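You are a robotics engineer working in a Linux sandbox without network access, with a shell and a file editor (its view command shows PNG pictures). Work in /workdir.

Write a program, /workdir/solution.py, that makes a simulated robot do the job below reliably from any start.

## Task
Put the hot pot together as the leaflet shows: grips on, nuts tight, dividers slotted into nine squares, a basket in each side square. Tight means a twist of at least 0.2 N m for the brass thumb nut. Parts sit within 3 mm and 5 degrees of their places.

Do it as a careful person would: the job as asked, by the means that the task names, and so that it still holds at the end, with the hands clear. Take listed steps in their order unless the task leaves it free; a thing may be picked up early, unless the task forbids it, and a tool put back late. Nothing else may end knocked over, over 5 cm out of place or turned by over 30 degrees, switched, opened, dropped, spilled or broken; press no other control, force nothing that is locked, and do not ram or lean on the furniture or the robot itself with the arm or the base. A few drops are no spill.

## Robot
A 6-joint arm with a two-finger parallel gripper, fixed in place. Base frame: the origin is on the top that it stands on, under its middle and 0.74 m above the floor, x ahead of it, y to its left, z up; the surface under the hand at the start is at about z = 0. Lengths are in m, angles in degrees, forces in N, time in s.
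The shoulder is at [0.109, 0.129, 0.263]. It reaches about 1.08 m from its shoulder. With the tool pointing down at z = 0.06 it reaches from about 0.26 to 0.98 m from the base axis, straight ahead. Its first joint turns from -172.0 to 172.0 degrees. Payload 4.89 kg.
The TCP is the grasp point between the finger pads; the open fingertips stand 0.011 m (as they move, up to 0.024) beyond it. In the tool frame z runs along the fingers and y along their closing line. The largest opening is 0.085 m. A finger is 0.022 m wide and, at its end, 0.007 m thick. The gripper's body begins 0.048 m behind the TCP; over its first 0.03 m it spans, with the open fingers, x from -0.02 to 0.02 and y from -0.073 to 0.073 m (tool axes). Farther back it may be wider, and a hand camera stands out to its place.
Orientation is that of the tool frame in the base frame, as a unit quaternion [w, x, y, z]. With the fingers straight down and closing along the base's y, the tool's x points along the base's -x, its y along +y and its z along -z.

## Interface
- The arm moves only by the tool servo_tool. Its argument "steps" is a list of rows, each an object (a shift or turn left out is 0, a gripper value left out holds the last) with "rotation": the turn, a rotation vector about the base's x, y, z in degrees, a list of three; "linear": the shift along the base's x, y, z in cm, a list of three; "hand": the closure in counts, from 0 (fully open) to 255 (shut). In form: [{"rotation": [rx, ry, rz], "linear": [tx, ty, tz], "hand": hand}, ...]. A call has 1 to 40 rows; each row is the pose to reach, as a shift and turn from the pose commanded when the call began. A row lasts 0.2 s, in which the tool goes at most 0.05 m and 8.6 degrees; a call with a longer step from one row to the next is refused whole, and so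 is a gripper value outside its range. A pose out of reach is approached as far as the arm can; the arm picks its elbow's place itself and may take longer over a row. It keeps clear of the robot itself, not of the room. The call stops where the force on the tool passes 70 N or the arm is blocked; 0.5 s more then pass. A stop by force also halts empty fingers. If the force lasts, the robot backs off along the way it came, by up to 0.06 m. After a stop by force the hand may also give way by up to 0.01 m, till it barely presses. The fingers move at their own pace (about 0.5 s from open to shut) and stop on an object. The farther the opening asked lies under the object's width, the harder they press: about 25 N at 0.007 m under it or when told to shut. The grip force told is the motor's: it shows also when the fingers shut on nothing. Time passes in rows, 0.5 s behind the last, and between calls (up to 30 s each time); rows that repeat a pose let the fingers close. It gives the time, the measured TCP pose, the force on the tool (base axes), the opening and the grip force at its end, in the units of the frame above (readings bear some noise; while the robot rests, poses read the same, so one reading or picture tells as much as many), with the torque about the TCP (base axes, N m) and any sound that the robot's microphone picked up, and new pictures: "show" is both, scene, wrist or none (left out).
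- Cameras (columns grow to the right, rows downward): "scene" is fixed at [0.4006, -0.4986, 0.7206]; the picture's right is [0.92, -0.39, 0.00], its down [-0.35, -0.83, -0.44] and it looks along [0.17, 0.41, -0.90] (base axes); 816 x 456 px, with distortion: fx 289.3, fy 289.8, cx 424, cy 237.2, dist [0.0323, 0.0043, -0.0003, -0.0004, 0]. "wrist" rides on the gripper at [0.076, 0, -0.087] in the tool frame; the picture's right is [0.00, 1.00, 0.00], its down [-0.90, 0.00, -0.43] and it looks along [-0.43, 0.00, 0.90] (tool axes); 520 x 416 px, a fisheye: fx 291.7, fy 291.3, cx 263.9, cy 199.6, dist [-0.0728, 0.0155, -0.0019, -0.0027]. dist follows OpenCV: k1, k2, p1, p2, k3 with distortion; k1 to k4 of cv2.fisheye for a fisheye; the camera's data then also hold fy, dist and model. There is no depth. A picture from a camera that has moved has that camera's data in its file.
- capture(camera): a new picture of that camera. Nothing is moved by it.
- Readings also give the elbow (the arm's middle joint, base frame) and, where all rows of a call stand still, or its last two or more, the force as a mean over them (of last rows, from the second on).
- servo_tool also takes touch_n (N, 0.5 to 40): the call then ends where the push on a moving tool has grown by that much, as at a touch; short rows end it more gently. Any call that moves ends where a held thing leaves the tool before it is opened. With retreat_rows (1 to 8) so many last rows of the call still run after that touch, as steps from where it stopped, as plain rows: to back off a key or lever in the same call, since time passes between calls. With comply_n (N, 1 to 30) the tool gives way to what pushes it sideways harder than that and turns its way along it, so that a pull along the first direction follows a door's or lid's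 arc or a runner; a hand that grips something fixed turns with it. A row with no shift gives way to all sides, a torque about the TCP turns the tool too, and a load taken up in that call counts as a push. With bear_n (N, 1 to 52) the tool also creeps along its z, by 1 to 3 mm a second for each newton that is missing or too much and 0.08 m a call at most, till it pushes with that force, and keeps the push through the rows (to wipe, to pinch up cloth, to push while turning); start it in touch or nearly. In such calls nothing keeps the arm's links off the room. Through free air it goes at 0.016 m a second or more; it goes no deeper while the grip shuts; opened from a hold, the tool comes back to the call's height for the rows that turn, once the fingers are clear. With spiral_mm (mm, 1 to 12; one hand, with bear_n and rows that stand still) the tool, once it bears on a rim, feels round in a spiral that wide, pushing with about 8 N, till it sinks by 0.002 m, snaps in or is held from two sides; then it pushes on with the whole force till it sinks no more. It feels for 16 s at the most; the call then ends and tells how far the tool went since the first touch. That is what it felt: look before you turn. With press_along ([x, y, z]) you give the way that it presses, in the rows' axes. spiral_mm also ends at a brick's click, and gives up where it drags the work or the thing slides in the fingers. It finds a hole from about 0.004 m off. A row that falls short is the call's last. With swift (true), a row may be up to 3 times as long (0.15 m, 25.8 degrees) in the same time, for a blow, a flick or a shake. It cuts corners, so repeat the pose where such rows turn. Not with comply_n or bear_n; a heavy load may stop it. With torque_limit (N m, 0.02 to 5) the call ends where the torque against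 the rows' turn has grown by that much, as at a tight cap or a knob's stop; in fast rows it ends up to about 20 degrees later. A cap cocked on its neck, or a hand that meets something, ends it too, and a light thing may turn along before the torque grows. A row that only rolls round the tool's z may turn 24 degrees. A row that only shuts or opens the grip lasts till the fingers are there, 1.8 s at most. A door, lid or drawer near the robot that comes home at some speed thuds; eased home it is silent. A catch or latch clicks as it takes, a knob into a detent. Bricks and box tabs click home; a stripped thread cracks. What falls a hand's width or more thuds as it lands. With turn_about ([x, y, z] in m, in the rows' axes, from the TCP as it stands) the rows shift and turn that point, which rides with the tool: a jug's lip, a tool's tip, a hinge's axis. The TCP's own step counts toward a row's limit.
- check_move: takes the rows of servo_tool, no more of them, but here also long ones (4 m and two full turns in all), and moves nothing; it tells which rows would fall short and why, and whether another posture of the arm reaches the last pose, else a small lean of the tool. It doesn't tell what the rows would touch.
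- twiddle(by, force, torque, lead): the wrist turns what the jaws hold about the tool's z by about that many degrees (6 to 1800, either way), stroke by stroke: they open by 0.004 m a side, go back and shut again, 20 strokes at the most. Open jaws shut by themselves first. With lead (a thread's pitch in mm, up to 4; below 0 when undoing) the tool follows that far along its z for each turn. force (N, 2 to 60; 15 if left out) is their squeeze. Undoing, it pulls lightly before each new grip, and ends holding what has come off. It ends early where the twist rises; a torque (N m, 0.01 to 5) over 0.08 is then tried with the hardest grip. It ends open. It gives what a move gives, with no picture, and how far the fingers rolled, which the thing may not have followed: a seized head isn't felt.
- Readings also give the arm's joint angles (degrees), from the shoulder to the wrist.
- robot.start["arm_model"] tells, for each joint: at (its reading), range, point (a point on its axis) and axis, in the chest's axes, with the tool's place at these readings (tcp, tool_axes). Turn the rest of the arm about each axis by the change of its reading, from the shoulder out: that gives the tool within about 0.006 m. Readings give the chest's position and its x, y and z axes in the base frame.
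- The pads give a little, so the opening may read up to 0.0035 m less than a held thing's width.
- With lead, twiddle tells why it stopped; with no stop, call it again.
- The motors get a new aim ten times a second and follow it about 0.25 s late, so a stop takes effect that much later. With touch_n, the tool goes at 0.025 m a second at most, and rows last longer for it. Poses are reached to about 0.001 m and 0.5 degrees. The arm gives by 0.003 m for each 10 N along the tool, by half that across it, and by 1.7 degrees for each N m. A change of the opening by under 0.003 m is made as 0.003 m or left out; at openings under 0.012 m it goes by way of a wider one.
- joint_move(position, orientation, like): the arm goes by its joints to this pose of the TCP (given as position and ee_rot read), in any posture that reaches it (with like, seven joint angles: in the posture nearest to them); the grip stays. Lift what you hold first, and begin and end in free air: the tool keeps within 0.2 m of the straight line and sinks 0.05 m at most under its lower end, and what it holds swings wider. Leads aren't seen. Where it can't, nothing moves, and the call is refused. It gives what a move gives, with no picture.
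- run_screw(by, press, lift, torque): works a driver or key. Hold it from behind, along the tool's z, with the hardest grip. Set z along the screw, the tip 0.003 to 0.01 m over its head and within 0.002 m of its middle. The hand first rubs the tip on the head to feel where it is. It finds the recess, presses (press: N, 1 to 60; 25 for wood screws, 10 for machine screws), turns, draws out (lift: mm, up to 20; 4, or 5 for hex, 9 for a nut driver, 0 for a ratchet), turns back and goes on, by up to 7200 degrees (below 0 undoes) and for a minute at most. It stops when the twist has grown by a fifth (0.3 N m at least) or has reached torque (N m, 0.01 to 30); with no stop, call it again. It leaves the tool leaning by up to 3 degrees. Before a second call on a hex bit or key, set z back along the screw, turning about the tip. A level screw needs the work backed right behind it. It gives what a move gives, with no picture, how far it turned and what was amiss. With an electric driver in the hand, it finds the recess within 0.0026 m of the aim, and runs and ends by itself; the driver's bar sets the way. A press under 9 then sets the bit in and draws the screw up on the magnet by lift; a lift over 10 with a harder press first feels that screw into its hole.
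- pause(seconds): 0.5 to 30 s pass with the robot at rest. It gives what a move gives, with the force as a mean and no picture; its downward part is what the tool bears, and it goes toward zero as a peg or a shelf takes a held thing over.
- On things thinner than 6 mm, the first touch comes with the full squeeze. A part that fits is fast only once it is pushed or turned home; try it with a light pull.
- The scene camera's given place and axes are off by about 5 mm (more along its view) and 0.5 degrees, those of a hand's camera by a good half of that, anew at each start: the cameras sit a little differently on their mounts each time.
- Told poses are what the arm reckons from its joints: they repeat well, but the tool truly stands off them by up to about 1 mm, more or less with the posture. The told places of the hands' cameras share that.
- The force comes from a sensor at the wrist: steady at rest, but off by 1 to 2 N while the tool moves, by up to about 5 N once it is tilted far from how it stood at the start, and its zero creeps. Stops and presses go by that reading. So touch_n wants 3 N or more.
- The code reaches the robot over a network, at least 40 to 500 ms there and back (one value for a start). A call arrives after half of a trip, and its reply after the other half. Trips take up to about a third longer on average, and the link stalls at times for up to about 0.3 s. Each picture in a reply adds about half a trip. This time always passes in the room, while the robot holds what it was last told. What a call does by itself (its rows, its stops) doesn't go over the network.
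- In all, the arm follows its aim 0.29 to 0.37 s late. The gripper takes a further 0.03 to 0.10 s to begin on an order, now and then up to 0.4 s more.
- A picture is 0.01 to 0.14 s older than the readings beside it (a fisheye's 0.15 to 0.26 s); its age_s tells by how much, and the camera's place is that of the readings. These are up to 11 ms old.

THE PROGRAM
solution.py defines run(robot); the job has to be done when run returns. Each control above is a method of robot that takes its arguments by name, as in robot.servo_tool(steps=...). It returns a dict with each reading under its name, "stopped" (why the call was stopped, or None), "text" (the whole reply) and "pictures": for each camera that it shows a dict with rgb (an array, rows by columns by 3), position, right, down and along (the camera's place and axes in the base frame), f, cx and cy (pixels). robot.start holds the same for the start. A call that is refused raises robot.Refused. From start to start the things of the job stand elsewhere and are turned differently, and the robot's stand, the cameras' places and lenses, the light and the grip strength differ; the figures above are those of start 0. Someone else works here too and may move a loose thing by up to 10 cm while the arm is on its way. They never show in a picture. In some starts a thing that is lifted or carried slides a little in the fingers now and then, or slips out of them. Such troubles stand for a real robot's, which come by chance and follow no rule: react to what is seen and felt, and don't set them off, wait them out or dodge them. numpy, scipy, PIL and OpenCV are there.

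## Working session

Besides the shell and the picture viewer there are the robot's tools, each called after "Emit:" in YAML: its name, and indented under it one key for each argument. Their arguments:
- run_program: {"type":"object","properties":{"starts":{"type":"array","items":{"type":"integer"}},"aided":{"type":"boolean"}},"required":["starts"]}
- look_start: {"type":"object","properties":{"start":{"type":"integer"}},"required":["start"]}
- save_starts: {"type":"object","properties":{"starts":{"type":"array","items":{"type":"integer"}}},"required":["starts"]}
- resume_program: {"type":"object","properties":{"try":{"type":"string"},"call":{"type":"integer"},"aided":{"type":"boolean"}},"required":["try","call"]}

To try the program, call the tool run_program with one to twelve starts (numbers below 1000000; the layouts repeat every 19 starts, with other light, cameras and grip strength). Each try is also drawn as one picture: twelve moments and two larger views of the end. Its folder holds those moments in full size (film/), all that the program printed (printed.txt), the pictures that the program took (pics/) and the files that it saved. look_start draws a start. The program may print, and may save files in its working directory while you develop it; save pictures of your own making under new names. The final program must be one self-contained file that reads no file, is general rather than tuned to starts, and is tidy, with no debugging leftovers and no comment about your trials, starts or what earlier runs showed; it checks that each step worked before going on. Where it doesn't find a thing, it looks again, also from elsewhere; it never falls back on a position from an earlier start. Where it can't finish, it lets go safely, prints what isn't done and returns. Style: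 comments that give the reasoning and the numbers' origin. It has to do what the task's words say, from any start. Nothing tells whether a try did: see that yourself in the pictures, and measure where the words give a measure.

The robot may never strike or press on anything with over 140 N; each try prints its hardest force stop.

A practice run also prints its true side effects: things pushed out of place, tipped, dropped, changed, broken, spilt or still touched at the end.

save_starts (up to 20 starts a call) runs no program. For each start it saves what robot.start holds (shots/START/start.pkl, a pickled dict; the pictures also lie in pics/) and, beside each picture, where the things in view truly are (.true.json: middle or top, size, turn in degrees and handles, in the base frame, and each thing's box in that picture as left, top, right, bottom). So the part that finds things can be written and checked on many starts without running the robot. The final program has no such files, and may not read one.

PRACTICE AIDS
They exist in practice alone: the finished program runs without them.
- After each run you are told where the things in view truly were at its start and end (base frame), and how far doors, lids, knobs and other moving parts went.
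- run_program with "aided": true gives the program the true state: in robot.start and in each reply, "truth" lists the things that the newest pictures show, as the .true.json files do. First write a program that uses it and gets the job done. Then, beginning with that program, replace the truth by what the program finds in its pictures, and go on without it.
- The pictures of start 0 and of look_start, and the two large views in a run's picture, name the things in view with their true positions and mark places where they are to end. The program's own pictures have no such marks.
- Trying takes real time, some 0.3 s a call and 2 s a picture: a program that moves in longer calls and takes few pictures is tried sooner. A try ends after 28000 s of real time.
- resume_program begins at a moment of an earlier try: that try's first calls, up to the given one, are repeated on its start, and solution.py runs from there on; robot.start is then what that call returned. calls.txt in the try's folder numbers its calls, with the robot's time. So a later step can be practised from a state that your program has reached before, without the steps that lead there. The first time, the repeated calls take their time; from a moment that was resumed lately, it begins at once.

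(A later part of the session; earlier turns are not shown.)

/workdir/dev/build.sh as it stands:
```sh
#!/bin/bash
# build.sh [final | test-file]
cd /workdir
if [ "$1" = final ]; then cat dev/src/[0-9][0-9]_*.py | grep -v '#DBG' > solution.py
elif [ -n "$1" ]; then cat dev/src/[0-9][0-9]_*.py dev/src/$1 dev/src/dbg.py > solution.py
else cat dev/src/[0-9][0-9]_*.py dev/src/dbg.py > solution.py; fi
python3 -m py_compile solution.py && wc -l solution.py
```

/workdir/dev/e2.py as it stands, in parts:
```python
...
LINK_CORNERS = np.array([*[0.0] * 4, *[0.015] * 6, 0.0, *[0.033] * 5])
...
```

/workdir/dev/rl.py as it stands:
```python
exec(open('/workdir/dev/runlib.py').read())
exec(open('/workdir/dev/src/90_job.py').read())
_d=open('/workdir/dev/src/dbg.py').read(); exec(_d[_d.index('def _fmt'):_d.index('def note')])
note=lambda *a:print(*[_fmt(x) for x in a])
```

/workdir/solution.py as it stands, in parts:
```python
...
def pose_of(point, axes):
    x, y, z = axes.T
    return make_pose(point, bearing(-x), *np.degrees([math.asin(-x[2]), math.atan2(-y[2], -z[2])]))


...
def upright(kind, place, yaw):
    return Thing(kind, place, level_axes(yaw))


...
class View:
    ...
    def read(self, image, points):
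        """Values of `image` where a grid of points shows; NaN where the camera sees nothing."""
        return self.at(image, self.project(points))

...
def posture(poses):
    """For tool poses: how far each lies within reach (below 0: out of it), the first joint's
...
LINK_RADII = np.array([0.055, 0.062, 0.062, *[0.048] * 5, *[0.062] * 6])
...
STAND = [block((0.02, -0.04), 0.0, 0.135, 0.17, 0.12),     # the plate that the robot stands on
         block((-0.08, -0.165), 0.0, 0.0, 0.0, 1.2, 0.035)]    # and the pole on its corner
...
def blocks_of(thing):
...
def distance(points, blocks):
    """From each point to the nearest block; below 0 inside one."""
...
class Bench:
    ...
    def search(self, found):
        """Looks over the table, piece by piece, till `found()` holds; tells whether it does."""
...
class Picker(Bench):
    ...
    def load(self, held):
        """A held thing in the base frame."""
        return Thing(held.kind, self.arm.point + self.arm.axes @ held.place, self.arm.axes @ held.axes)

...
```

```bash
cd /workdir/dev; grep -n "LINK_CORNERS\|leant\|def centre\|self.centre\|slack=0.0005" src/[0-9]*.py | cut -c1-170; cat > bl.py <<'E'
exec(open('rl.py').read())
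import pickle
out=[]
for d in sorted(glob.glob('/workdir/runs/05[56]_*')):
    calls=pickle.load(open(d+'/calls.pkl','rb')); l=[x for x in open(d+'/log.txt') if 'calib' in x][0]
    T=lambda k:(lambda m:upright(k,[float(m.group(1))*1e-3,float(m.group(2))*1e-3,0],float(m.group(3))))(re.search(k+r'\[([-\d.]+),([-\d.]+),[-\d.]+ yaw ([-\d.]+)',l))
    B=blocks_of(T('leaflet'))+blocks_of(T('wall'))+blocks_of(T('pot'))
    prev=None; Ps=[]; ns=[]
    for n,name,kw,r in calls:
        if 'ee_rot' not in r: continue
        w,x,y,z=r['ee_rot']; R=Rotation.from_quat([x,y,z,w]); p=np.array(r['position'])
        if prev is not None and name=='servo_tool' and not r['stopped'] and 'linear' in kw['steps'][0]:
            S=kw['steps'][::2]+kw['steps'][-1:]
            A=(Rotation.from_rotvec([s.get('rotation',[0,0,0]) for s in S],degrees=True)*prev[1]).as_matrix()
            Ps+=[pose_of(prev[0]+np.array(s['linear'])/100,a) for s,a in zip(S,A)]; ns+=[n]*len(S)
        prev=(p,R)
    L=posture(np.array(Ps))[2]
    g=distance(L,B)-LINK_CORNERS-LINK_RADII; s=(distance(L,STAND)-LINK_RADII)[:,[1,3]]
    i,k=np.unravel_index(g.argmin(),g.shape)
    print(d[-11:],'things %.0f mm (call %d, ball %d)'%(g.min()*1e3,ns[i],k),'new balls to stand %.0f'%(s.min()*1e3))
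E
python3 bl.py; ./build.sh final; grep -n "note(\|DBG\|_ROBOT\|truth\|open(" ../solution.py
```

```text
src/05_parts.py:92:def centred(kind, middle, axes):
src/20_world.py:59:LINK_CORNERS = np.array([*[0.0] * 4, *[0.015] * 6, 0.0, *[0.033] * 5])
src/20_world.py:144:    things = distance(links, blocks) - LINK_CORNERS if blocks else np.inf
src/30_arm.py:122:        held, leant = self.holds and "hand" not in rows[0], "leant" in self.reading["text"]
src/30_arm.py:126:        return stop or ("the arm leant on something" if "leant" in self.reading["text"] and not leant else "")
src/80_put.py:95:    def centre(self, seat):
src/90_job.py:39:            self.centre(seat)
src/90_job.py:53:            if not self.sits(seat, functools.partial(self.look_at, knob, 0.2), slack=0.0005):
055_start67 things 102 mm (call 74, ball 0) new balls to stand 144
055_start68 things 69 mm (call 73, ball 2) new balls to stand 141
055_start69 things 149 mm (call 70, ball 1) new balls to stand 106
055_start70 things 116 mm (call 81, ball 2) new balls to stand 121
055_start71 things 116 mm (call 342, ball 0) new balls to stand 91
055_start72 things 128 mm (call 68, ball 13) new balls to stand 146
055_start73 things 114 mm (call 32, ball 0) new balls to stand 100
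055_start74 things 103 mm (call 338, ball 0) new balls to stand 168
055_start75 things 74 mm (call 144, ball 2) new balls to stand 107
055_start76 things 117 mm (call 79, ball 0) new balls to stand 114
055_start77 things 31 mm (call 70, ball 2) new balls to stand 99
055_start78 things 107 mm (call 79, ball 10) new balls to stand 102
056_start79 things 91 mm (call 399, ball 2) new balls to stand 146
056_start80 things 58 mm (call 309, ball 0) new balls to stand 103
056_start81 things 116 mm (call 142, ball 2) new balls to stand 139
056_start82 things 58 mm (call 67, ball 2) new balls to stand 122
056_start83 things -11 mm (call 102, ball 13) new balls to stand 189
056_start84 things 94 mm (call 141, ball 0) new balls to stand 148
056_start85 things 78 mm (call 433, ball 2) new balls to stand 151
056_start86 things 111 mm (call 141, ball 7) new balls to stand 144
056_start87 things 62 mm (call 71, ball 2) new balls to stand 143
056_start88 things 155 mm (call 288, ball 0) new balls to stand 106
056_start89 things 25 mm (call 367, ball 0) new balls to stand 20
056_start90 things 109 mm (call 425, ball 0) new balls to stand 91
2553 solution.py
2274:    def in_the_open(self, part, blocks):
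2292:            if np.linalg.norm(way) < 0.025 or not self.in_the_open(Thing(part.kind, part.place + way, part.axes), blocks):
```

```bash
cd /workdir/dev; ./build.sh
```

```text
2660 solution.py
```

Emit:
run_program:
  starts: [91,92,93,94,95,96,97,98,99,100,101,102]

```text
start 91: the program ran to its end; ended at 1751 s after 604 calls; force stops 0; side effects: none; picture: runs/060_start91/film.png
truly, at the start (base frame, m): 
truly, at the end (base frame, m): hot pot middle [0.33, -0.44, 0.042], turned -91.0 degrees; divider middle [0.366, -0.441, 0.033], turned -91.0 degrees; divider middle [0.294, -0.439, 0.033], turned -91.0 degrees; divider middle [0.329, -0.476, 0.033], turned -1.0 degrees; divider middle [0.33, -0.404, 0.033], turned -1.0 degrees; dipping basket middle [0.331, -0.366, 0.059], turned 35.0 degrees; dipping basket middle [0.403, -0.441, 0.059], turned -103.0 degrees; dipping basket middle [0.257, -0.439, 0.059], turned -87.0 degrees; dipping basket middle [0.328, -0.513, 0.059], turned 126.0 degrees; wooden grip middle [0.332, -0.293, 0.065], turned 89.0 degrees; wooden grip middle [0.327, -0.585, 0.065], turned 89.0 degrees; brass thumb nut middle [0.327, -0.585, 0.079], turned 119.0 degrees; brass thumb nut middle [0.332, -0.294, 0.079], turned -107.0 degrees; leaflet middle [0.599, -0.448, 0.133], turned -92.0 degrees; divider rack middle [0.33, -0.125, 0.014], turned -89.0 degrees
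Setback: it slipped out of the fingers
Setback: it slipped out of the fingers
Setback: it slipped out of the fingers

start 92: the program ran to its end; ended at 1457 s after 513 calls; force stops 0; side effects: none; picture: runs/060_start92/film.png
truly, at the start (base frame, m): hot pot middle [0.204, 0.557, 0.042], turned -170.0 degrees; divider middle [0.295, 0.946, 0.039], turned -3.0 degrees; divider middle [0.293, 0.906, 0.039], turned -3.0 degrees; divider middle [0.291, 0.866, 0.039], turned -3.0 degrees; divider middle [0.29, 0.826, 0.039], turned -3.0 degrees; dipping basket middle [0.308, 0.072, 0.055], turned -171.0 degrees; dipping basket middle [0.126, 0.346, 0.055], turned 104.0 degrees; dipping basket middle [0.442, 0.437, 0.055], turned -107.0 degrees; dipping basket middle [0.233, 0.259, 0.055], turned -6.0 degrees; wooden grip middle [0.468, 0.115, 0.007], turned -124.0 degrees; wooden grip middle [0.326, 0.322, 0.007], turned 41.0 degrees; brass thumb nut middle [0.398, 0.345, 0.007], turned -118.0 degrees; brass thumb nut middle [0.291, 0.18, 0.007], turned -177.0 degrees
truly, at the end (base frame, m): hot pot middle [0.204, 0.557, 0.042], turned -171.0 degrees; divider middle [0.211, 0.522, 0.033], turned 9.0 degrees; divider middle [0.199, 0.593, 0.033], turned 9.0 degrees; divider middle [0.17, 0.552, 0.033], turned -81.0 degrees; divider middle [0.24, 0.563, 0.033], turned -81.0 degrees; dipping basket middle [0.216, 0.485, 0.059], turned -146.0 degrees; dipping basket middle [0.193, 0.631, 0.059], turned 99.0 degrees; dipping basket middle [0.277, 0.568, 0.059], turned -83.0 degrees; dipping basket middle [0.133, 0.546, 0.059], turned 18.0 degrees; wooden grip middle [0.061, 0.534, 0.065], turned 9.0 degrees; wooden grip middle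 [0.349, 0.58, 0.065], turned 9.0 degrees; brass thumb nut middle [0.06, 0.534, 0.079], turned -60.0 degrees; brass thumb nut middle [0.349, 0.58, 0.079], turned -162.0 degrees; leaflet middle [0.614, 0.539, 0.133], turned -91.0 degrees
Setback: it slipped out of the fingers

start 93: the program ran to its end; ended at 1494 s after 457 calls; force stops 0; side effects: none; picture: runs/060_start93/film.png
truly, at the start (base frame, m): hot pot middle [0.305, -0.45, 0.042], turned -90.0 degrees; divider middle [0.41, -0.084, 0.039], turned -13.0 degrees; divider middle [0.401, -0.124, 0.039], turned -13.0 degrees; divider middle [0.393, -0.163, 0.039], turned -13.0 degrees; divider middle [0.384, -0.202, 0.039], turned -13.0 degrees; dipping basket middle [0.46, -0.578, 0.055], turned 1.0 degrees; dipping basket middle [0.459, -0.842, 0.055], turned -35.0 degrees; dipping basket middle [0.135, -0.514, 0.055], turned -48.0 degrees; dipping basket middle [0.211, -0.785, 0.055], turned -65.0 degrees; wooden grip middle [0.324, -0.758, 0.007], turned 76.0 degrees; wooden grip middle [0.366, -0.949, 0.007], turned -68.0 degrees; brass thumb nut middle [0.305, -0.849, 0.007], turned 55.0 degrees; brass thumb nut middle [0.106, -0.799, 0.007], turned 121.0 degrees
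truly, at the end (base frame, m): hot pot middle [0.304, -0.448, 0.042], turned -90.0 degrees; divider middle [0.34, -0.448, 0.033], turned -90.0 degrees; divider middle [0.268, -0.448, 0.033], turned -90.0 degrees; divider middle [0.304, -0.484, 0.033], turned 0.0 degrees; divider middle [0.303, -0.412, 0.033], turned 0.0 degrees; dipping basket middle [0.23, -0.447, 0.059], turned -14.0 degrees; dipping basket middle [0.377, -0.447, 0.059], turned -19.0 degrees; dipping basket middle [0.305, -0.521, 0.059], turned -34.0 degrees; dipping basket middle [0.304, -0.375, 0.059], turned -51.0 degrees; wooden grip middle [0.304, -0.302, 0.065], turned 90.0 degrees; wooden grip middle [0.304, -0.594, 0.065], turned 90.0 degrees; brass thumb nut middle [0.304, -0.302, 0.079], turned 68.0 degrees; brass thumb nut middle [0.304, -0.594, 0.079], turned 133.0 degrees; leaflet middle [0.612, -0.466, 0.133], turned -92.0 degrees; divider rack middle [0.397, -0.143, 0.014], turned -103.0 degrees
Setback: the basket does not sit in its place

start 94: the program ran to its end; ended at 1351 s after 432 calls; force stops 0; side effects: none; picture: runs/060_start94/film.png
truly, at the start (base frame, m): 
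truly, at the end (base frame, m): hot pot middle [0.343, -0.47, 0.042], turned -91.0 degrees; divider middle [0.307, -0.47, 0.033], turned -91.0 degrees; divider middle [0.379, -0.471, 0.033], turned -91.0 degrees; divider middle [0.343, -0.506, 0.033], turned -1.0 degrees; divider middle [0.344, -0.434, 0.033], turned -1.0 degrees; dipping basket middle [0.417, -0.47, 0.059], turned 1.0 degrees; dipping basket middle [0.269, -0.468, 0.059], turned 86.0 degrees; dipping basket middle [0.342, -0.544, 0.059], turned 49.0 degrees; dipping basket middle [0.344, -0.398, 0.059], turned -3.0 degrees; wooden grip middle [0.344, -0.324, 0.065], turned -91.0 degrees; wooden grip middle [0.341, -0.617, 0.065], turned -91.0 degrees; brass thumb nut middle [0.341, -0.616, 0.079], turned -12.0 degrees; brass thumb nut middle [0.344, -0.324, 0.079], turned 11.0 degrees; leaflet middle [0.589, -0.496, 0.133], turned -94.0 degrees; divider rack middle [0.306, -0.168, 0.014], turned -111.0 degrees

start 95: the program ran to its end; ended at 1312 s after 433 calls; force stops 0; side effects: none; picture: runs/060_start95/film.png
truly, at the start (base frame, m): hot pot middle [0.58, -0.306, 0.042], turned -180.0 degrees; divider middle [0.918, -0.213, 0.039], turned -102.0 degrees; divider middle [0.879, -0.204, 0.039], turned -102.0 degrees; divider middle [0.839, -0.196, 0.039], turned -102.0 degrees; divider middle [0.8, -0.187, 0.039], turned -102.0 degrees; dipping basket middle [0.574, -0.111, 0.055], turned 140.0 degrees; dipping basket middle [0.094, -0.444, 0.055], turned -120.0 degrees; dipping basket middle [0.324, -0.289, 0.055], turned -45.0 degrees; dipping basket middle [0.225, -0.304, 0.055], turned 6.0 degrees; wooden grip middle [0.235, -0.521, 0.007], turned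 116.0 degrees; wooden grip middle [0.415, -0.047, 0.007], turned 61.0 degrees; brass thumb nut middle [0.366, -0.424, 0.007], turned -165.0 degrees; brass thumb nut middle [0.283, -0.404, 0.007], turned -81.0 degrees
truly, at the end (base frame, m): hot pot middle [0.579, -0.305, 0.042], turned 180.0 degrees; divider middle [0.579, -0.341, 0.033], turned 180.0 degrees; divider middle [0.579, -0.269, 0.033], turned 180.0 degrees; divider middle [0.614, -0.306, 0.033], turned -91.0 degrees; divider middle [0.543, -0.305, 0.033], turned -90.0 degrees; dipping basket middle [0.505, -0.304, 0.059], turned 125.0 degrees; dipping basket middle [0.579, -0.378, 0.059], turned -90.0 degrees; dipping basket middle [0.579, -0.231, 0.059], turned -14.0 degrees; dipping basket middle [0.652, -0.305, 0.059], turned 37.0 degrees; wooden grip middle [0.433, -0.303, 0.065], turned -180.0 degrees; wooden grip middle [0.725, -0.305, 0.065], turned 0.0 degrees; brass thumb nut middle [0.433, -0.304, 0.079], turned -159.0 degrees; brass thumb nut middle [0.725, -0.305, 0.079], turned -61.0 degrees; leaflet middle [0.567, -0.599, 0.133], turned -175.0 degrees; divider rack middle [0.859, -0.2, 0.014], turned 167.0 degrees

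start 96: the program ran to its end; ended at 1658 s after 581 calls; force stops 0; side effects: none; picture: runs/060_start96/film.png
truly, at the start (base frame, m): 
truly, at the end (base frame, m): hot pot middle [0.338, -0.551, 0.042], turned -101.0 degrees; divider middle [0.235, -0.569, 0.071], turned -80.0 degrees; divider middle [0.303, -0.544, 0.033], turned -101.0 degrees; divider middle [0.271, -0.263, 0.039], turned 2.0 degrees; divider middle [0.272, -0.303, 0.039], turned 2.0 degrees; dipping basket middle [0.116, -0.631, 0.055], turned 29.0 degrees; dipping basket middle [0.155, -0.87, 0.055], turned -3.0 degrees; dipping basket middle [0.244, -0.835, 0.055], turned -36.0 degrees; dipping basket middle [0.309, -0.946, 0.055], turned -179.0 degrees; wooden grip middle [0.309, -0.694, 0.065], turned 78.0 degrees; wooden grip middle [0.365, -0.408, 0.065], turned 79.0 degrees; brass thumb nut middle [0.366, -0.408, 0.079], turned -8.0 degrees; brass thumb nut middle [0.309, -0.694, 0.079], turned -111.0 degrees; leaflet middle [0.624, -0.433, 0.133], turned -90.0 degrees; divider rack middle [0.27, -0.243, 0.014], turned -88.0 degrees
Setback: the jaws shut to 0.0 mm, which is no grip
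Setback: the divider does not sit in its place
Setback: it slipped out of the fingers
Setback: it slipped out of the fingers
Setback: the pot is not where it was
Setback: the pot is not where it was
Setback: the pot is not where it was
Setback: the pot is not where it was
Setback: the pot is not where it was
Setback: the pot is not where it was
Stopped: too many setbacks. Not done: divider, divider, divider, basket, basket, basket, basket.

start 97: the program crashed; ended at 3991 s after 1205 calls; force stops 0; side effects: none; picture: runs/060_start97/film.png
truly, at the start (base frame, m): hot pot middle [0.506, -0.242, 0.042], turned 139.0 degrees; divider middle [0.414, 0.172, 0.039], turned 9.0 degrees; divider middle [0.42, 0.133, 0.039], turned 9.0 degrees; divider middle [0.426, 0.093, 0.039], turned 9.0 degrees; divider middle [0.433, 0.054, 0.039], turned 9.0 degrees; dipping basket middle [0.929, -0.562, 0.055], turned 63.0 degrees; dipping basket middle [0.742, -0.217, 0.055], turned 68.0 degrees; dipping basket middle [1.034, -0.293, 0.055], turned 139.0 degrees; dipping basket middle [0.709, -0.469, 0.055], turned -64.0 degrees; wooden grip middle [0.924, -0.305, 0.007], turned -98.0 degrees; wooden grip middle [0.71, -0.337, 0.007], turned 121.0 degrees; brass thumb nut middle [0.799, -0.408, 0.007], turned -180.0 degrees; brass thumb nut middle [0.819, -0.478, 0.007], turned 134.0 degrees; divider rack middle [0.423, 0.113, 0.014], turned -81.0 degrees; leaflet middle [0.871, -0.036, 0.133], turned -45.0 degrees
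truly, at the end (base frame, m): hot pot middle [0.505, -0.239, 0.042], turned 139.0 degrees; divider middle [0.414, 0.172, 0.039], turned 9.0 degrees; divider middle [0.426, 0.093, 0.039], turned 9.0 degrees; divider middle [0.433, 0.054, 0.039], turned 9.0 degrees; dipping basket middle [0.929, -0.562, 0.055], turned 63.0 degrees; dipping basket middle [0.742, -0.217, 0.055], turned 68.0 degrees; dipping basket middle [1.034, -0.293, 0.055], turned 139.0 degrees; dipping basket middle [0.709, -0.469, 0.055], turned -64.0 degrees; wooden grip middle [0.615, -0.334, 0.065], turned -41.0 degrees; brass thumb nut middle [0.616, -0.334, 0.079], turned 176.0 degrees
Setback: the rack holds no divider with its slots up
Setback: the hand cannot get at the divider where it lies
Setback: the divider is nowhere to be seen
Setback: the divider is nowhere to be seen
Setback: the jaws shut to 0.0 mm, which is no divider
Setback: the divider is nowhere to be seen
Traceback (most recent call last):
  File "solution.py", line 2621, in run
    try: _run(spy)
         ~~~~^^^^^
  File "solution.py", line 2588, in run
    job.work()
    ~~~~~~~~^^
  File "solution.py", line 2561, in work
    elif seat := self.recover(seats):
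                 ~~~~~~~~~~~~^^^^^^^
  File "solution.py", line 2439, in recover
    self.locate(kind, self.lost)
    ~~~~~~~~~~~^^^^^^^^^^^^^^^^^
  File "solution.py", line 2109, in locate
    if self.measure_stray(views):
       ~~~~~~~~~~~~~~~~~~^^^^^^^
  File "solution.py", line 2096, in measure_stray
    found = self.seen_near(close if len(close) > 2 else [*close, *views], kind, middle, 0.07)
  File "solution.py", line 2081, in seen_near
    fits = fit_plates(views, spot, reach, self.pot, self.racked + self.fitted(kind), self.details(), shunned)
  File "solution.py", line 1228, in fit_plates
    rough = sorted((edges.plate_on(*line) for line in edges.lines(spot, reach, shunned + plate)), key=worth)[-5:]
                                                      ~~~~~~~~~~~^^^^^^^^^^^^^^^^^^^^^^^^^^^^^^
  File "solution.py", line 1156, in lines
    scores = self.along(middles + steps * directions, directions).mean(0) * (distance(middles, shunned) > 0.008)
             ~~~~~~~~~~^^^^^^^^^^^^^^^^^^^^^^^^^^^^^^^^^^^^^^^^^^
  File "solution.py", line 1127, in along
    return np.average(values, 0, weights)
           ~~~~~~~~~~^^^^^^^^^^^^^^^^^^^^
ZeroDivisionError: division by zero

start 98: the program ran to its end; ended at 1273 s after 437 calls; force stops 0; side effects: none; picture: runs/060_start98/film.png
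truly, at the start (base frame, m): hot pot middle [0.303, -0.489, 0.042], turned -93.0 degrees; divider middle [0.279, -0.131, 0.039], turned -3.0 degrees; divider middle [0.277, -0.171, 0.039], turned -3.0 degrees; divider middle [0.275, -0.211, 0.039], turned -3.0 degrees; divider middle [0.273, -0.251, 0.039], turned -3.0 degrees; dipping basket middle [0.47, -0.878, 0.055], turned -160.0 degrees; dipping basket middle [0.059, -0.72, 0.055], turned 114.0 degrees; dipping basket middle [0.402, -0.712, 0.055], turned 48.0 degrees; dipping basket middle [0.224, -0.769, 0.055], turned 94.0 degrees; wooden grip middle [0.12, -0.596, 0.007], turned 59.0 degrees; wooden grip middle [0.338, -0.981, 0.007], turned -143.0 degrees; brass thumb nut middle [0.178, -0.879, 0.007], turned 33.0 degrees; brass thumb nut middle [0.358, -0.872, 0.007], turned 176.0 degrees; leaflet middle [0.583, -0.55, 0.133], turned -83.0 degrees; divider rack middle [0.276, -0.191, 0.014], turned -93.0 degrees
truly, at the end (base frame, m): hot pot middle [0.302, -0.489, 0.042], turned -92.0 degrees; divider middle [0.267, -0.488, 0.033], turned -92.0 degrees; divider middle [0.338, -0.491, 0.033], turned -93.0 degrees; divider middle [0.301, -0.525, 0.033], turned -3.0 degrees; divider middle [0.304, -0.454, 0.033], turned -3.0 degrees; dipping basket middle [0.375, -0.492, 0.059], turned -148.0 degrees; dipping basket middle [0.306, -0.416, 0.059], turned 142.0 degrees; dipping basket middle [0.298, -0.563, 0.059], turned 46.0 degrees; dipping basket middle [0.229, -0.486, 0.059], turned 107.0 degrees; wooden grip middle [0.308, -0.344, 0.065], turned 88.0 degrees; wooden grip middle [0.296, -0.635, 0.065], turned -92.0 degrees; brass thumb nut middle [0.308, -0.344, 0.079], turned 50.0 degrees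; brass thumb nut middle [0.296, -0.635, 0.079], turned 163.0 degrees; leaflet middle [0.583, -0.55, 0.133], turned -83.0 degrees; divider rack middle [0.276, -0.191, 0.014], turned -93.0 degrees

start 99: the program ran to its end; ended at 1515 s after 482 calls; force stops 0; side effects: none; picture: runs/060_start99/film.png
truly, at the start (base frame, m): 
truly, at the end (base frame, m): hot pot middle [0.312, -0.496, 0.042], turned -91.0 degrees; divider middle [0.348, -0.497, 0.033], turned -91.0 degrees; divider middle [0.276, -0.496, 0.033], turned -91.0 degrees; divider middle [0.311, -0.532, 0.033], turned -1.0 degrees; divider middle [0.312, -0.46, 0.033], turned -1.0 degrees; dipping basket middle [0.238, -0.495, 0.059], turned -86.0 degrees; dipping basket middle [0.313, -0.421, 0.059], turned -149.0 degrees; dipping basket middle [0.309, -0.568, 0.059], turned 175.0 degrees; dipping basket middle [0.384, -0.497, 0.059], turned -17.0 degrees; wooden grip middle [0.31, -0.642, 0.065], turned 89.0 degrees; wooden grip middle [0.314, -0.349, 0.065], turned 89.0 degrees; brass thumb nut middle [0.309, -0.641, 0.079], turned 103.0 degrees; brass thumb nut middle [0.314, -0.35, 0.079], turned -95.0 degrees; leaflet middle [0.618, -0.405, 0.133], turned -91.0 degrees; divider rack middle [0.392, -0.174, 0.014], turned -93.0 degrees
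Setback: it slipped out of the fingers

start 100: the program ran to its end; ended at 1766 s after 583 calls; force stops 1, the hardest at 70 N; side effects: none; picture: runs/060_start100/film.png
truly, at the start (base frame, m): hot pot middle [0.541, -0.202, 0.042], turned 27.0 degrees; divider middle [0.344, 0.094, 0.039], turned 50.0 degrees; divider middle [0.374, 0.068, 0.039], turned 50.0 degrees; divider middle [0.404, 0.042, 0.039], turned 50.0 degrees; divider middle [0.435, 0.016, 0.039], turned 50.0 degrees; dipping basket middle [0.643, -0.389, 0.055], turned 133.0 degrees; dipping basket middle [0.871, -0.219, 0.055], turned -169.0 degrees; dipping basket middle [0.549, -0.556, 0.055], turned 23.0 degrees; dipping basket middle [0.671, -0.493, 0.055], turned -6.0 degrees; wooden grip middle [0.893, -0.333, 0.007], turned -90.0 degrees; wooden grip middle [0.773, -0.312, 0.007], turned 123.0 degrees; brass thumb nut middle [0.791, -0.522, 0.007], turned -145.0 degrees; brass thumb nut middle [0.692, -0.338, 0.007], turned 13.0 degrees; leaflet middle [0.741, 0.037, 0.133], turned -46.0 degrees; divider rack middle [0.389, 0.055, 0.014], turned -40.0 degrees
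truly, at the end (base frame, m): hot pot middle [0.542, -0.2, 0.042], turned 27.0 degrees; divider middle [0.559, -0.232, 0.033], turned 27.0 degrees; divider middle [0.526, -0.168, 0.033], turned 27.0 degrees; divider middle [0.51, -0.216, 0.033], turned -63.0 degrees; divider middle [0.574, -0.184, 0.033], turned 117.0 degrees; dipping basket middle [0.606, -0.166, 0.059], turned 149.0 degrees; dipping basket middle [0.477, -0.233, 0.059], turned 174.0 degrees; dipping basket middle [0.509, -0.134, 0.059], turned 50.0 degrees; dipping basket middle [0.575, -0.265, 0.059], turned 2.0 degrees; wooden grip middle [0.672, -0.133, 0.065], turned 27.0 degrees; wooden grip middle [0.411, -0.266, 0.065], turned -153.0 degrees; brass thumb nut middle [0.672, -0.134, 0.079], turned -145.0 degrees; brass thumb nut middle [0.412, -0.266, 0.079], turned 0.0 degrees; leaflet middle [0.741, 0.037, 0.133], turned -46.0 degrees; divider rack middle [0.389, 0.055, 0.014], turned -40.0 degrees
Setback: the jaws shut to 0.0 mm, which is no grip
Setback: it slipped out of the fingers

start 101: the program ran to its end; ended at 1677 s after 558 calls; force stops 0; side effects: none; picture: runs/060_start101/film.png
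truly, at the start (base frame, m): hot pot middle [0.319, -0.536, 0.042], turned -78.0 degrees; divider middle [0.298, -0.18, 0.039], turned 19.0 degrees; divider middle [0.311, -0.218, 0.039], turned 19.0 degrees; divider middle [0.325, -0.256, 0.039], turned 19.0 degrees; divider middle [0.338, -0.294, 0.039], turned 19.0 degrees; dipping basket middle [0.091, -0.549, 0.055], turned -34.0 degrees; dipping basket middle [0.329, -0.817, 0.055], turned -67.0 degrees; dipping basket middle [0.28, -0.935, 0.055], turned -144.0 degrees; dipping basket middle [0.4, -0.945, 0.055], turned 0.0 degrees; wooden grip middle [0.106, -0.729, 0.007], turned 89.0 degrees; wooden grip middle [0.474, -0.826, 0.007], turned 64.0 degrees; brass thumb nut middle [0.207, -0.965, 0.007], turned -5.0 degrees; brass thumb nut middle [0.037, -0.797, 0.007], turned 76.0 degrees; leaflet middle [0.593, -0.556, 0.133], turned -94.0 degrees; divider rack middle [0.318, -0.237, 0.014], turned -71.0 degrees
truly, at the end (base frame, m): hot pot middle [0.318, -0.534, 0.042], turned -77.0 degrees; divider middle [0.353, -0.526, 0.033], turned -77.0 degrees; divider middle [0.283, -0.542, 0.033], turned 103.0 degrees; divider middle [0.326, -0.569, 0.033], turned 13.0 degrees; divider middle [0.31, -0.5, 0.033], turned 13.0 degrees; dipping basket middle [0.247, -0.551, 0.059], turned -21.0 degrees; dipping basket middle [0.302, -0.463, 0.059], turned -54.0 degrees; dipping basket middle [0.334, -0.606, 0.059], turned -131.0 degrees; dipping basket middle [0.389, -0.518, 0.059], turned 13.0 degrees; wooden grip middle [0.286, -0.392, 0.065], turned 103.0 degrees; wooden grip middle [0.35, -0.676, 0.065], turned 103.0 degrees; brass thumb nut middle [0.351, -0.677, 0.079], turned 123.0 degrees; brass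 thumb nut middle [0.286, -0.392, 0.079], turned 99.0 degrees; leaflet middle [0.593, -0.556, 0.133], turned -94.0 degrees; divider rack middle [0.318, -0.237, 0.014], turned -70.0 degrees
Setback: the jaws shut to 0.0 mm, which is no grip
Setback: it slipped out of the fingers

start 102: the program ran to its end; ended at 1499 s after 450 calls; force stops 0; side effects: none; picture: runs/060_start102/film.png
truly, at the start (base frame, m): hot pot middle [0.269, 0.568, 0.042], turned 19.0 degrees; divider middle [0.337, 0.202, 0.039], turned -156.0 degrees; divider middle [0.321, 0.239, 0.039], turned -156.0 degrees; divider middle [0.304, 0.276, 0.039], turned -156.0 degrees; divider middle [0.288, 0.312, 0.039], turned -156.0 degrees; dipping basket middle [0.195, 0.868, 0.055], turned -129.0 degrees; dipping basket middle [0.314, 0.803, 0.055], turned 118.0 degrees; dipping basket middle [0.214, 0.774, 0.055], turned 93.0 degrees; dipping basket middle [0.297, 0.95, 0.055], turned 38.0 degrees; wooden grip middle [0.032, 0.87, 0.007], turned -113.0 degrees; wooden grip middle [0.056, 0.982, 0.007], turned 168.0 degrees; brass thumb nut middle [-0.057, 0.833, 0.007], turned 29.0 degrees; brass thumb nut middle [0.114, 0.803, 0.007], turned -71.0 degrees; leaflet middle [-0.063, 0.545, 0.133], turned 96.0 degrees
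truly, at the end (base frame, m): hot pot middle [0.269, 0.566, 0.042], turned 20.0 degrees; divider middle [0.281, 0.533, 0.033], turned -160.0 degrees; divider middle [0.257, 0.6, 0.033], turned -160.0 degrees; divider middle [0.302, 0.579, 0.033], turned -71.0 degrees; divider middle [0.235, 0.554, 0.033], turned -70.0 degrees; dipping basket middle [0.244, 0.635, 0.059], turned -139.0 degrees; dipping basket middle [0.2, 0.541, 0.059], turned 123.0 degrees; dipping basket middle [0.338, 0.591, 0.059], turned 83.0 degrees; dipping basket middle [0.293, 0.497, 0.059], turned 27.0 degrees; wooden grip middle [0.406, 0.615, 0.065], turned -160.0 degrees; wooden grip middle [0.132, 0.517, 0.065], turned -160.0 degrees; brass thumb nut middle [0.407, 0.616, 0.079], turned -16.0 degrees; brass thumb nut middle [0.132, 0.517, 0.079], turned -75.0 degrees; divider rack middle [0.313, 0.257, 0.014], turned 114.0 degrees; leaflet middle [-0.063, 0.545, 0.133], turned 96.0 degrees
```

```bash
cd /workdir/dev; grep -v 'spot \|rack rack\|twiddle' ../runs/060_start96/log.txt | awk -F'[][ ]' '$2>=215' | cut -c1-200 | head -120
```

```text
[221 629.1] shut 0.025 0.0251 29.4 [ 0.31 -0.69  0.11 63.6   0.13  0.22] (-1.7 0.3 0.5)
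[221 629.1] grasp nut[308.9,-694.7,77.5 yaw 63.76 tilt 0.0,0.0] 0 0
[230 802.7]   STOP servo_tool stopped in row 21: touch (0.3065 -0.6924 0.1097) (-0.4 0.2 0.7) 0
[230 802.7] lowered -0.2396 (-0.4 0.2 0.7)
[231 804.4] == divider False None
[237 817.9] pot pot with two grips[337.8,-551.7,0.1 yaw 78.82 tilt 0.0,0.0] 0.9605 [ 0.3827 -0.1879  0.0908]
[240 823.6] divider divider[270.3,-263.4,10.0 yaw 2.00 tilt 0.0,0.0] 0.8837
[240 823.6] divider divider[271.3,-304.3,10.0 yaw 2.00 tilt 0.0,0.0] 0.902
[240 823.6] divider divider[268.3,-223.4,10.0 yaw 2.00 tilt 0.0,0.0] 0.8249
[240 823.6] divider divider[268.0,-183.4,10.0 yaw 2.00 tilt 0.0,0.0] 0.766
[240 823.6] dip (-0.001298 -0.0007569)
[240 823.6] dip (-0.008368 0.0003238)
[240 823.6] dip (0.538 0.5356)
[240 823.6] dip (0.6056 0.6374)
[243 835.6] hover 0.875 0.9692
[243 835.6] dip (0.5199)
[249 846.9] shut 0.002 0.0019 24.4 [  0.27  -0.22   0.07   1.96 -20.17   0.12] (0 0.7 0.9)
[249 846.9] grasp divider[268.8,-223.4,10.0 yaw 2.00 tilt 0.0,0.0] 0 -20
[252 854.5] pot pot with two grips[338.5,-551.3,0.2 yaw 78.93 tilt 0.0,-0.0] 0.869 [0.7821 0.3659 0.1787]
[257 868.9]   STOP servo_tool stopped in row 39: touch (0.3022 -0.5464 0.062) (-0.8 1.4 1.6) 0.0019
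[257 868.9] lowered 0.09071 (-0.8 1.4 1.6)
[257 868.9] aside 0.2761
[262 880.6]   STOP servo_tool stopped in row 21: touch (0.3006 -0.5439 0.0857) (-0.1 0.1 1.9) 0
[262 880.6] lowered -0.2396 (-0.1 0.1 1.9)
[263 882.3] == divider False None
[269 895.4] pot pot with two grips[337.7,-551.3,0.0 yaw 78.74 tilt 0.0,-0.0] 0.907 [-0.8445  0.0114  0.0259]
[272 901.0] divider divider[270.0,-264.3,10.0 yaw 1.50 tilt 0.0,0.0] 0.7532
[272 901.0] divider divider[270.8,-304.4,10.0 yaw 2.00 tilt 0.0,0.0] 0.8615
[272 901.0] divider divider[268.0,-183.4,10.0 yaw 2.00 tilt 0.0,0.0] 0.6545
[272 901.0] dip (0.001221 0.0009185)
[272 901.0] dip (0.02221 0.004996)
[272 901.0] dip (0.5641 0.6094)
[275 912.6] hover -0.125 0.966
[275 912.6] dip (0.4968)
[281 924.0] shut 0.002 0.0019 24.1 [  0.27  -0.18   0.07   1.53 -19.93   0.55] (-0.3 0.7 1.2)
[281 924.0] grasp divider[268.0,-183.4,10.0 yaw 2.00 tilt 0.0,0.0] 0 -20
[284 931.6] pot pot with two grips[337.2,-552.2,0.0 yaw 78.31 tilt -0.0,0.0] 0.9565 [-0.4992 -0.9474  0.0367]
[289 942.3]   STOP servo_tool stopped in row 21: touch (0.3712 -0.5619 0.1027) (-0.4 3.3 -0.2) 0.0019
[289 942.3] lowered 41.81 (-0.4 3.3 -0.2)
[290 943.5]   STOP servo_tool stopped in row 3: touch (0.3715 -0.5618 0.1023) (-1.6 2.4 -1.1) 0.0019
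[290 943.5] lowered 41.41 (-1.6 2.4 -1.1)
[293 948.5] pot pot with two grips[334.8,-548.7,-0.0 yaw 64.21 tilt 0.0,-0.0] 0.8125 [-2.35  3.59 -0.  ]
[295 952.2] pot pot with two grips[336.9,-552.5,0.0 yaw 64.21 tilt 0.0,0.0] 0.7794 [ 2.03 -3.84  0.02]
[299 965.1]   STOP servo_tool stopped in row 39: touch (0.3647 -0.5676 0.0605) (-1 0.9 1.5) 0.0019
[299 965.1] lowered -0.3898 (-1 0.9 1.5)
[299 965.1] aside 0.7275
[305 978.9] TROUBLE the divider does not sit in its place
[305 978.9] == divider True [ 0.3673 -0.5643  0.004 ]
[306 980.4] == divider False [ 0.3673 -0.5643  0.004 ]
[309 984.8] pot pot with two grips[337.7,-551.9,-0.0 yaw 62.96 tilt 0.0,0.0] 0.7547 [ 2.82 -3.27 -0.  ]
[318 1008.9] plate divider[373.1,-573.9,5.5 yaw 58.36 tilt -0.4,-36.1] 39.11 (0.525 0.5293 0.7126 0.7397 0.7455) 0.777 0.5426 0
[318 1008.9] inpot divider[360.3,-556.1,5.0 yaw -108.43 tilt 0.0,57.3] 0.2652 0.03497
[318 1008.9] near ((divider[373.1,-573.9,5.5 yaw 58.36 tilt -0.4,-36.1] 1.32) (divider[360.3,-556.1,5.0 yaw -108.43 tilt 0.0,57.3] 0.335))
[326 1029.9] plate divider[373.8,-574.3,5.1 yaw -121.23 tilt 0.8,37.4] 40.76 (0.4168 0.4246 0.5008 0.6386 0.6708) 0.7157 0.5684 0
[326 1029.9] inpot divider[360.2,-556.7,5.0 yaw -108.43 tilt -0.0,57.3] 0.2411 0.09562
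[326 1029.9] near ((divider[373.8,-574.3,5.1 yaw -121.23 tilt 0.8,37.4] 1.284) (divider[360.2,-556.7,5.0 yaw -108.43 tilt -0.0,57.3] 0.3956))
[326 1029.9] located divider[373.8,-574.3,5.1 yaw -121.23 tilt 0.8,37.4] 40.76
[326 1029.9] stage 0 75 6
[335 1057.3] pinch [   0.34   -0.55    0.07 -121.94    0.82  -10.76] 0.002 [ 0.    0.   74.02]
[336 1058.8] shut 0.002 0.0043 26.7 [   0.34   -0.55    0.07 -122.01    0.92  -10.65] (-0.9 0.6 4.8)
[336 1058.8] lift [ 0.  0. 20.]
[340 1073.4]   STOP servo_tool stopped in row 9: the held thing left the tool (0.5301 -0.1964 0.2566) (-0.5 0.6 0.1) 0
[340 1073.4]   SOUND (heard: thud)
[340 1073.4] TROUBLE it slipped out of the fingers
[340 1073.4] == divider True None
[341 1074.8] == divider False [ 0.5303 -0.197   0.2566]
[344 1080.8] pot pot with two grips[337.7,-551.3,0.0 yaw 62.97 tilt -0.0,0.0] 0.7339 [0.0873 0.589  0.0444]
[353 1105.3] plate divider[396.9,-113.9,10.3 yaw 85.76 tilt 2.5,-57.1] 93.69 (0.6214 0.6356 0.6504 0.7298 0.7311) 0.7538 0.858 0
[353 1105.3] near ((divider[396.9,-113.9,10.3 yaw 85.76 tilt 2.5,-57.1] 1.612))
[362 1131.9] plate divider[397.0,-113.8,8.4 yaw -259.03 tilt 2.4,-57.2] 92.04 (0.427 0.4292 0.4922 0.7395 0.7883) 0.8092 0.8668 0
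[362 1131.9] near ((divider[397.0,-113.8,8.4 yaw -259.03 tilt 2.4,-57.2] 1.676))
[362 1131.9] located divider[397.0,-113.8,8.4 yaw -259.03 tilt 2.4,-57.2] 92.04
[370 1153.9]   STOP servo_tool stopped in row 20: touch (0.4196 -0.1306 0.0317) (-0.1 0.2 1.1) 0.0295
[371 1161.8] dragged [10. 10. -0.] [20. 20. -0.] [  0.44  -0.11   0.03 -38.43   0.18   0.18] (-3.4 -2 10.6)
[375 1168.7] == divider False [ 0.4197 -0.1318  0.0074]
[378 1175.1] pot pot with two grips[338.1,-550.6,-0.0 yaw 60.43 tilt 0.0,0.0] 0.6701 [ 0.3982  0.7011 -0.0012]
[387 1201.3] plate divider[409.6,-103.8,2.2 yaw -144.97 tilt 0.2,-57.3] 89.48 (0.3637 0.4006 0.4336 0.6476 0.6695) 0.6807 0.7419 0
[387 1201.3] near ((divider[409.6,-103.8,2.2 yaw -144.97 tilt 0.2,-57.3] 1.423))
[387 1201.3] located divider[409.6,-103.8,2.2 yaw -144.97 tilt 0.2,-57.3] 89.48
[387 1201.3] stage 2 24 7
[397 1235.0]   STOP servo_tool stopped in row 5: touch (0.4277 -0.127 0.0194) (0.1 0 1) 0.0663
[398 1236.2] pinch [  0.43  -0.13   0.02  51.84 -12.     0.  ] 0.058 [-10.79  29.    17.84]
[399 1238.6] shut 0.058 0.058 19.1 [  0.43  -0.13   0.02  51.58 -11.6    0.  ] (0.3 -0.2 0.2)
[399 1238.6] lift [ 0.  0. 20.]
[408 1262.5]   STOP servo_tool stopped in row 12: touch (0.5311 -0.0739 0.0215) (-0.6 1 1.3) 0.058
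[408 1262.5] lowered 1.804 (-0.6 1 1.3)
[408 1262.5] set down [   0.53   -0.07    0.02 -119.77  -12.15    0.12] 1.804
[413 1270.8] == divider False [ 0.5279 -0.0804  0.0018]
[416 1277.5] pot pot with two grips[337.6,-551.6,-0.0 yaw 59.44 tilt 0.0,0.0] 0.7449 [-0.5863 -0.9992 -0.0004]
[425 1303.8] plate divider[552.8,-95.1,2.1 yaw -77.46 tilt 0.4,57.3] 89.56 (0.3175 0.3249 0.34 0.659 0.663) 0.6858 0.7166 0
[425 1303.8] near ((divider[552.8,-95.1,2.1 yaw -77.46 tilt 0.4,57.3] 1.402))
[425 1303.8] located divider[552.8,-95.1,2.1 yaw -77.46 tilt 0.4,57.3] 89.56
[425 1303.8] stage 2 24 6
[434 1333.3]   STOP servo_tool stopped in row 6: touch (0.5309 -0.0743 0.0191) (-0.5 1.2 1) 0.066
[435 1334.6] pinch [   0.53   -0.07    0.02 -119.6   -12.      0.  ] 0.058 [-10.79  29.    17.84]
[436 1336.9] shut 0.058 0.058 17.5 [   0.53   -0.07    0.02 -119.8   -12.07    0.44] (-1.3 1.4 0.7)
[436 1336.9] lift [ 0.  0. 20.]
[444 1356.6]   STOP servo_tool stopped in row 11: touch (0.5339 -0.0808 0.0216) (-0.6 -0.3 0.3) 0.058
[444 1356.6] lowered 1.904 (-0.6 -0.3 0.3)
[444 1356.6] set down [   0.53   -0.08    0.02 -179.64  -12.17   -0.15] 1.904
[449 1365.0] == divider False [ 0.5274 -0.0815  0.0019]
[452 1371.6] pot pot with two grips[337.1,-550.8,-0.0 yaw 65.24 tilt 0.0,0.0] 0.6344 [-0.4972  0.8208 -0.0009]
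[460 1393.0] plate divider[527.7,-110.7,2.5 yaw -213.66 tilt -0.3,-57.3] 90.43 (0.3375 0.3452 0.3472 0.75 0.7516) 0.7653 0.7478 0
[460 1393.0] near ((divider[527.7,-110.7,2.5 yaw -213.66 tilt -0.3,-57.3] 1.513))
[460 1393.0] located divider[527.7,-110.7,2.5 yaw -213.66 tilt -0.3,-57.3] 90.43
[460 1393.0] stage 2 24 6
[469 1422.9]   STOP servo_tool stopped in row 6: touch (0.5202 -0.0807 0.0194) (-0.3 1 1.5) 0.066
[470 1424.2] pinch [  0.52  -0.08   0.02   0.46 -12.     0.  ] 0.058 [-10.79 -29.    17.84]
[471 1426.5] shut 0.058 0.058 17.5 [  0.52  -0.08   0.02   0.36 -11.71  -0.15] (-0.2 0.6 0.7)
[471 1426.5] lift [ 0.  0. 20.]
[475 1439.5]   STOP servo_tool stopped in row 3: the held thing left the tool (0.5277 -0.0869 0.0417) (-0.3 -0.7 0.2) 0.0512
[475 1439.5] TROUBLE it slipped out of the fingers
[475 1439.5] == divider True None
[478 1444.9] == divider False [ 0.5279 -0.0875  0.0417]
[483 1460.3] pot pot with two grips[337.5,-550.8,-0.0 yaw 70.10 tilt -0.0,0.0] 0.7619 [ 0.4088  0.0103 -0.0011]
[494 1496.2] plate divider[555.0,-75.9,2.8 yaw -235.09 tilt -0.6,-57.3] 88.68 (0.4785 0.485 0.4911 0.6377 0.6435) 0.6846 0.4794 0
[494 1496.2] near ((divider[555.0,-75.9,2.8 yaw -235.09 tilt -0.6,-57.3] 1.164))
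[503 1521.4] plate divider[555.0,-75.4,1.9 yaw -25.14 tilt 0.4,57.3] 89.75 (0.3944 0.4056 0.4574 0.6557 0.6736) 0.7088 0.7293 0
[503 1521.4] near ((divider[555.0,-75.4,1.9 yaw -25.14 tilt 0.4,57.3] 1.438))
[503 1521.4] located divider[555.0,-75.4,1.9 yaw -25.14 tilt 0.4,57.3] 89.75
```

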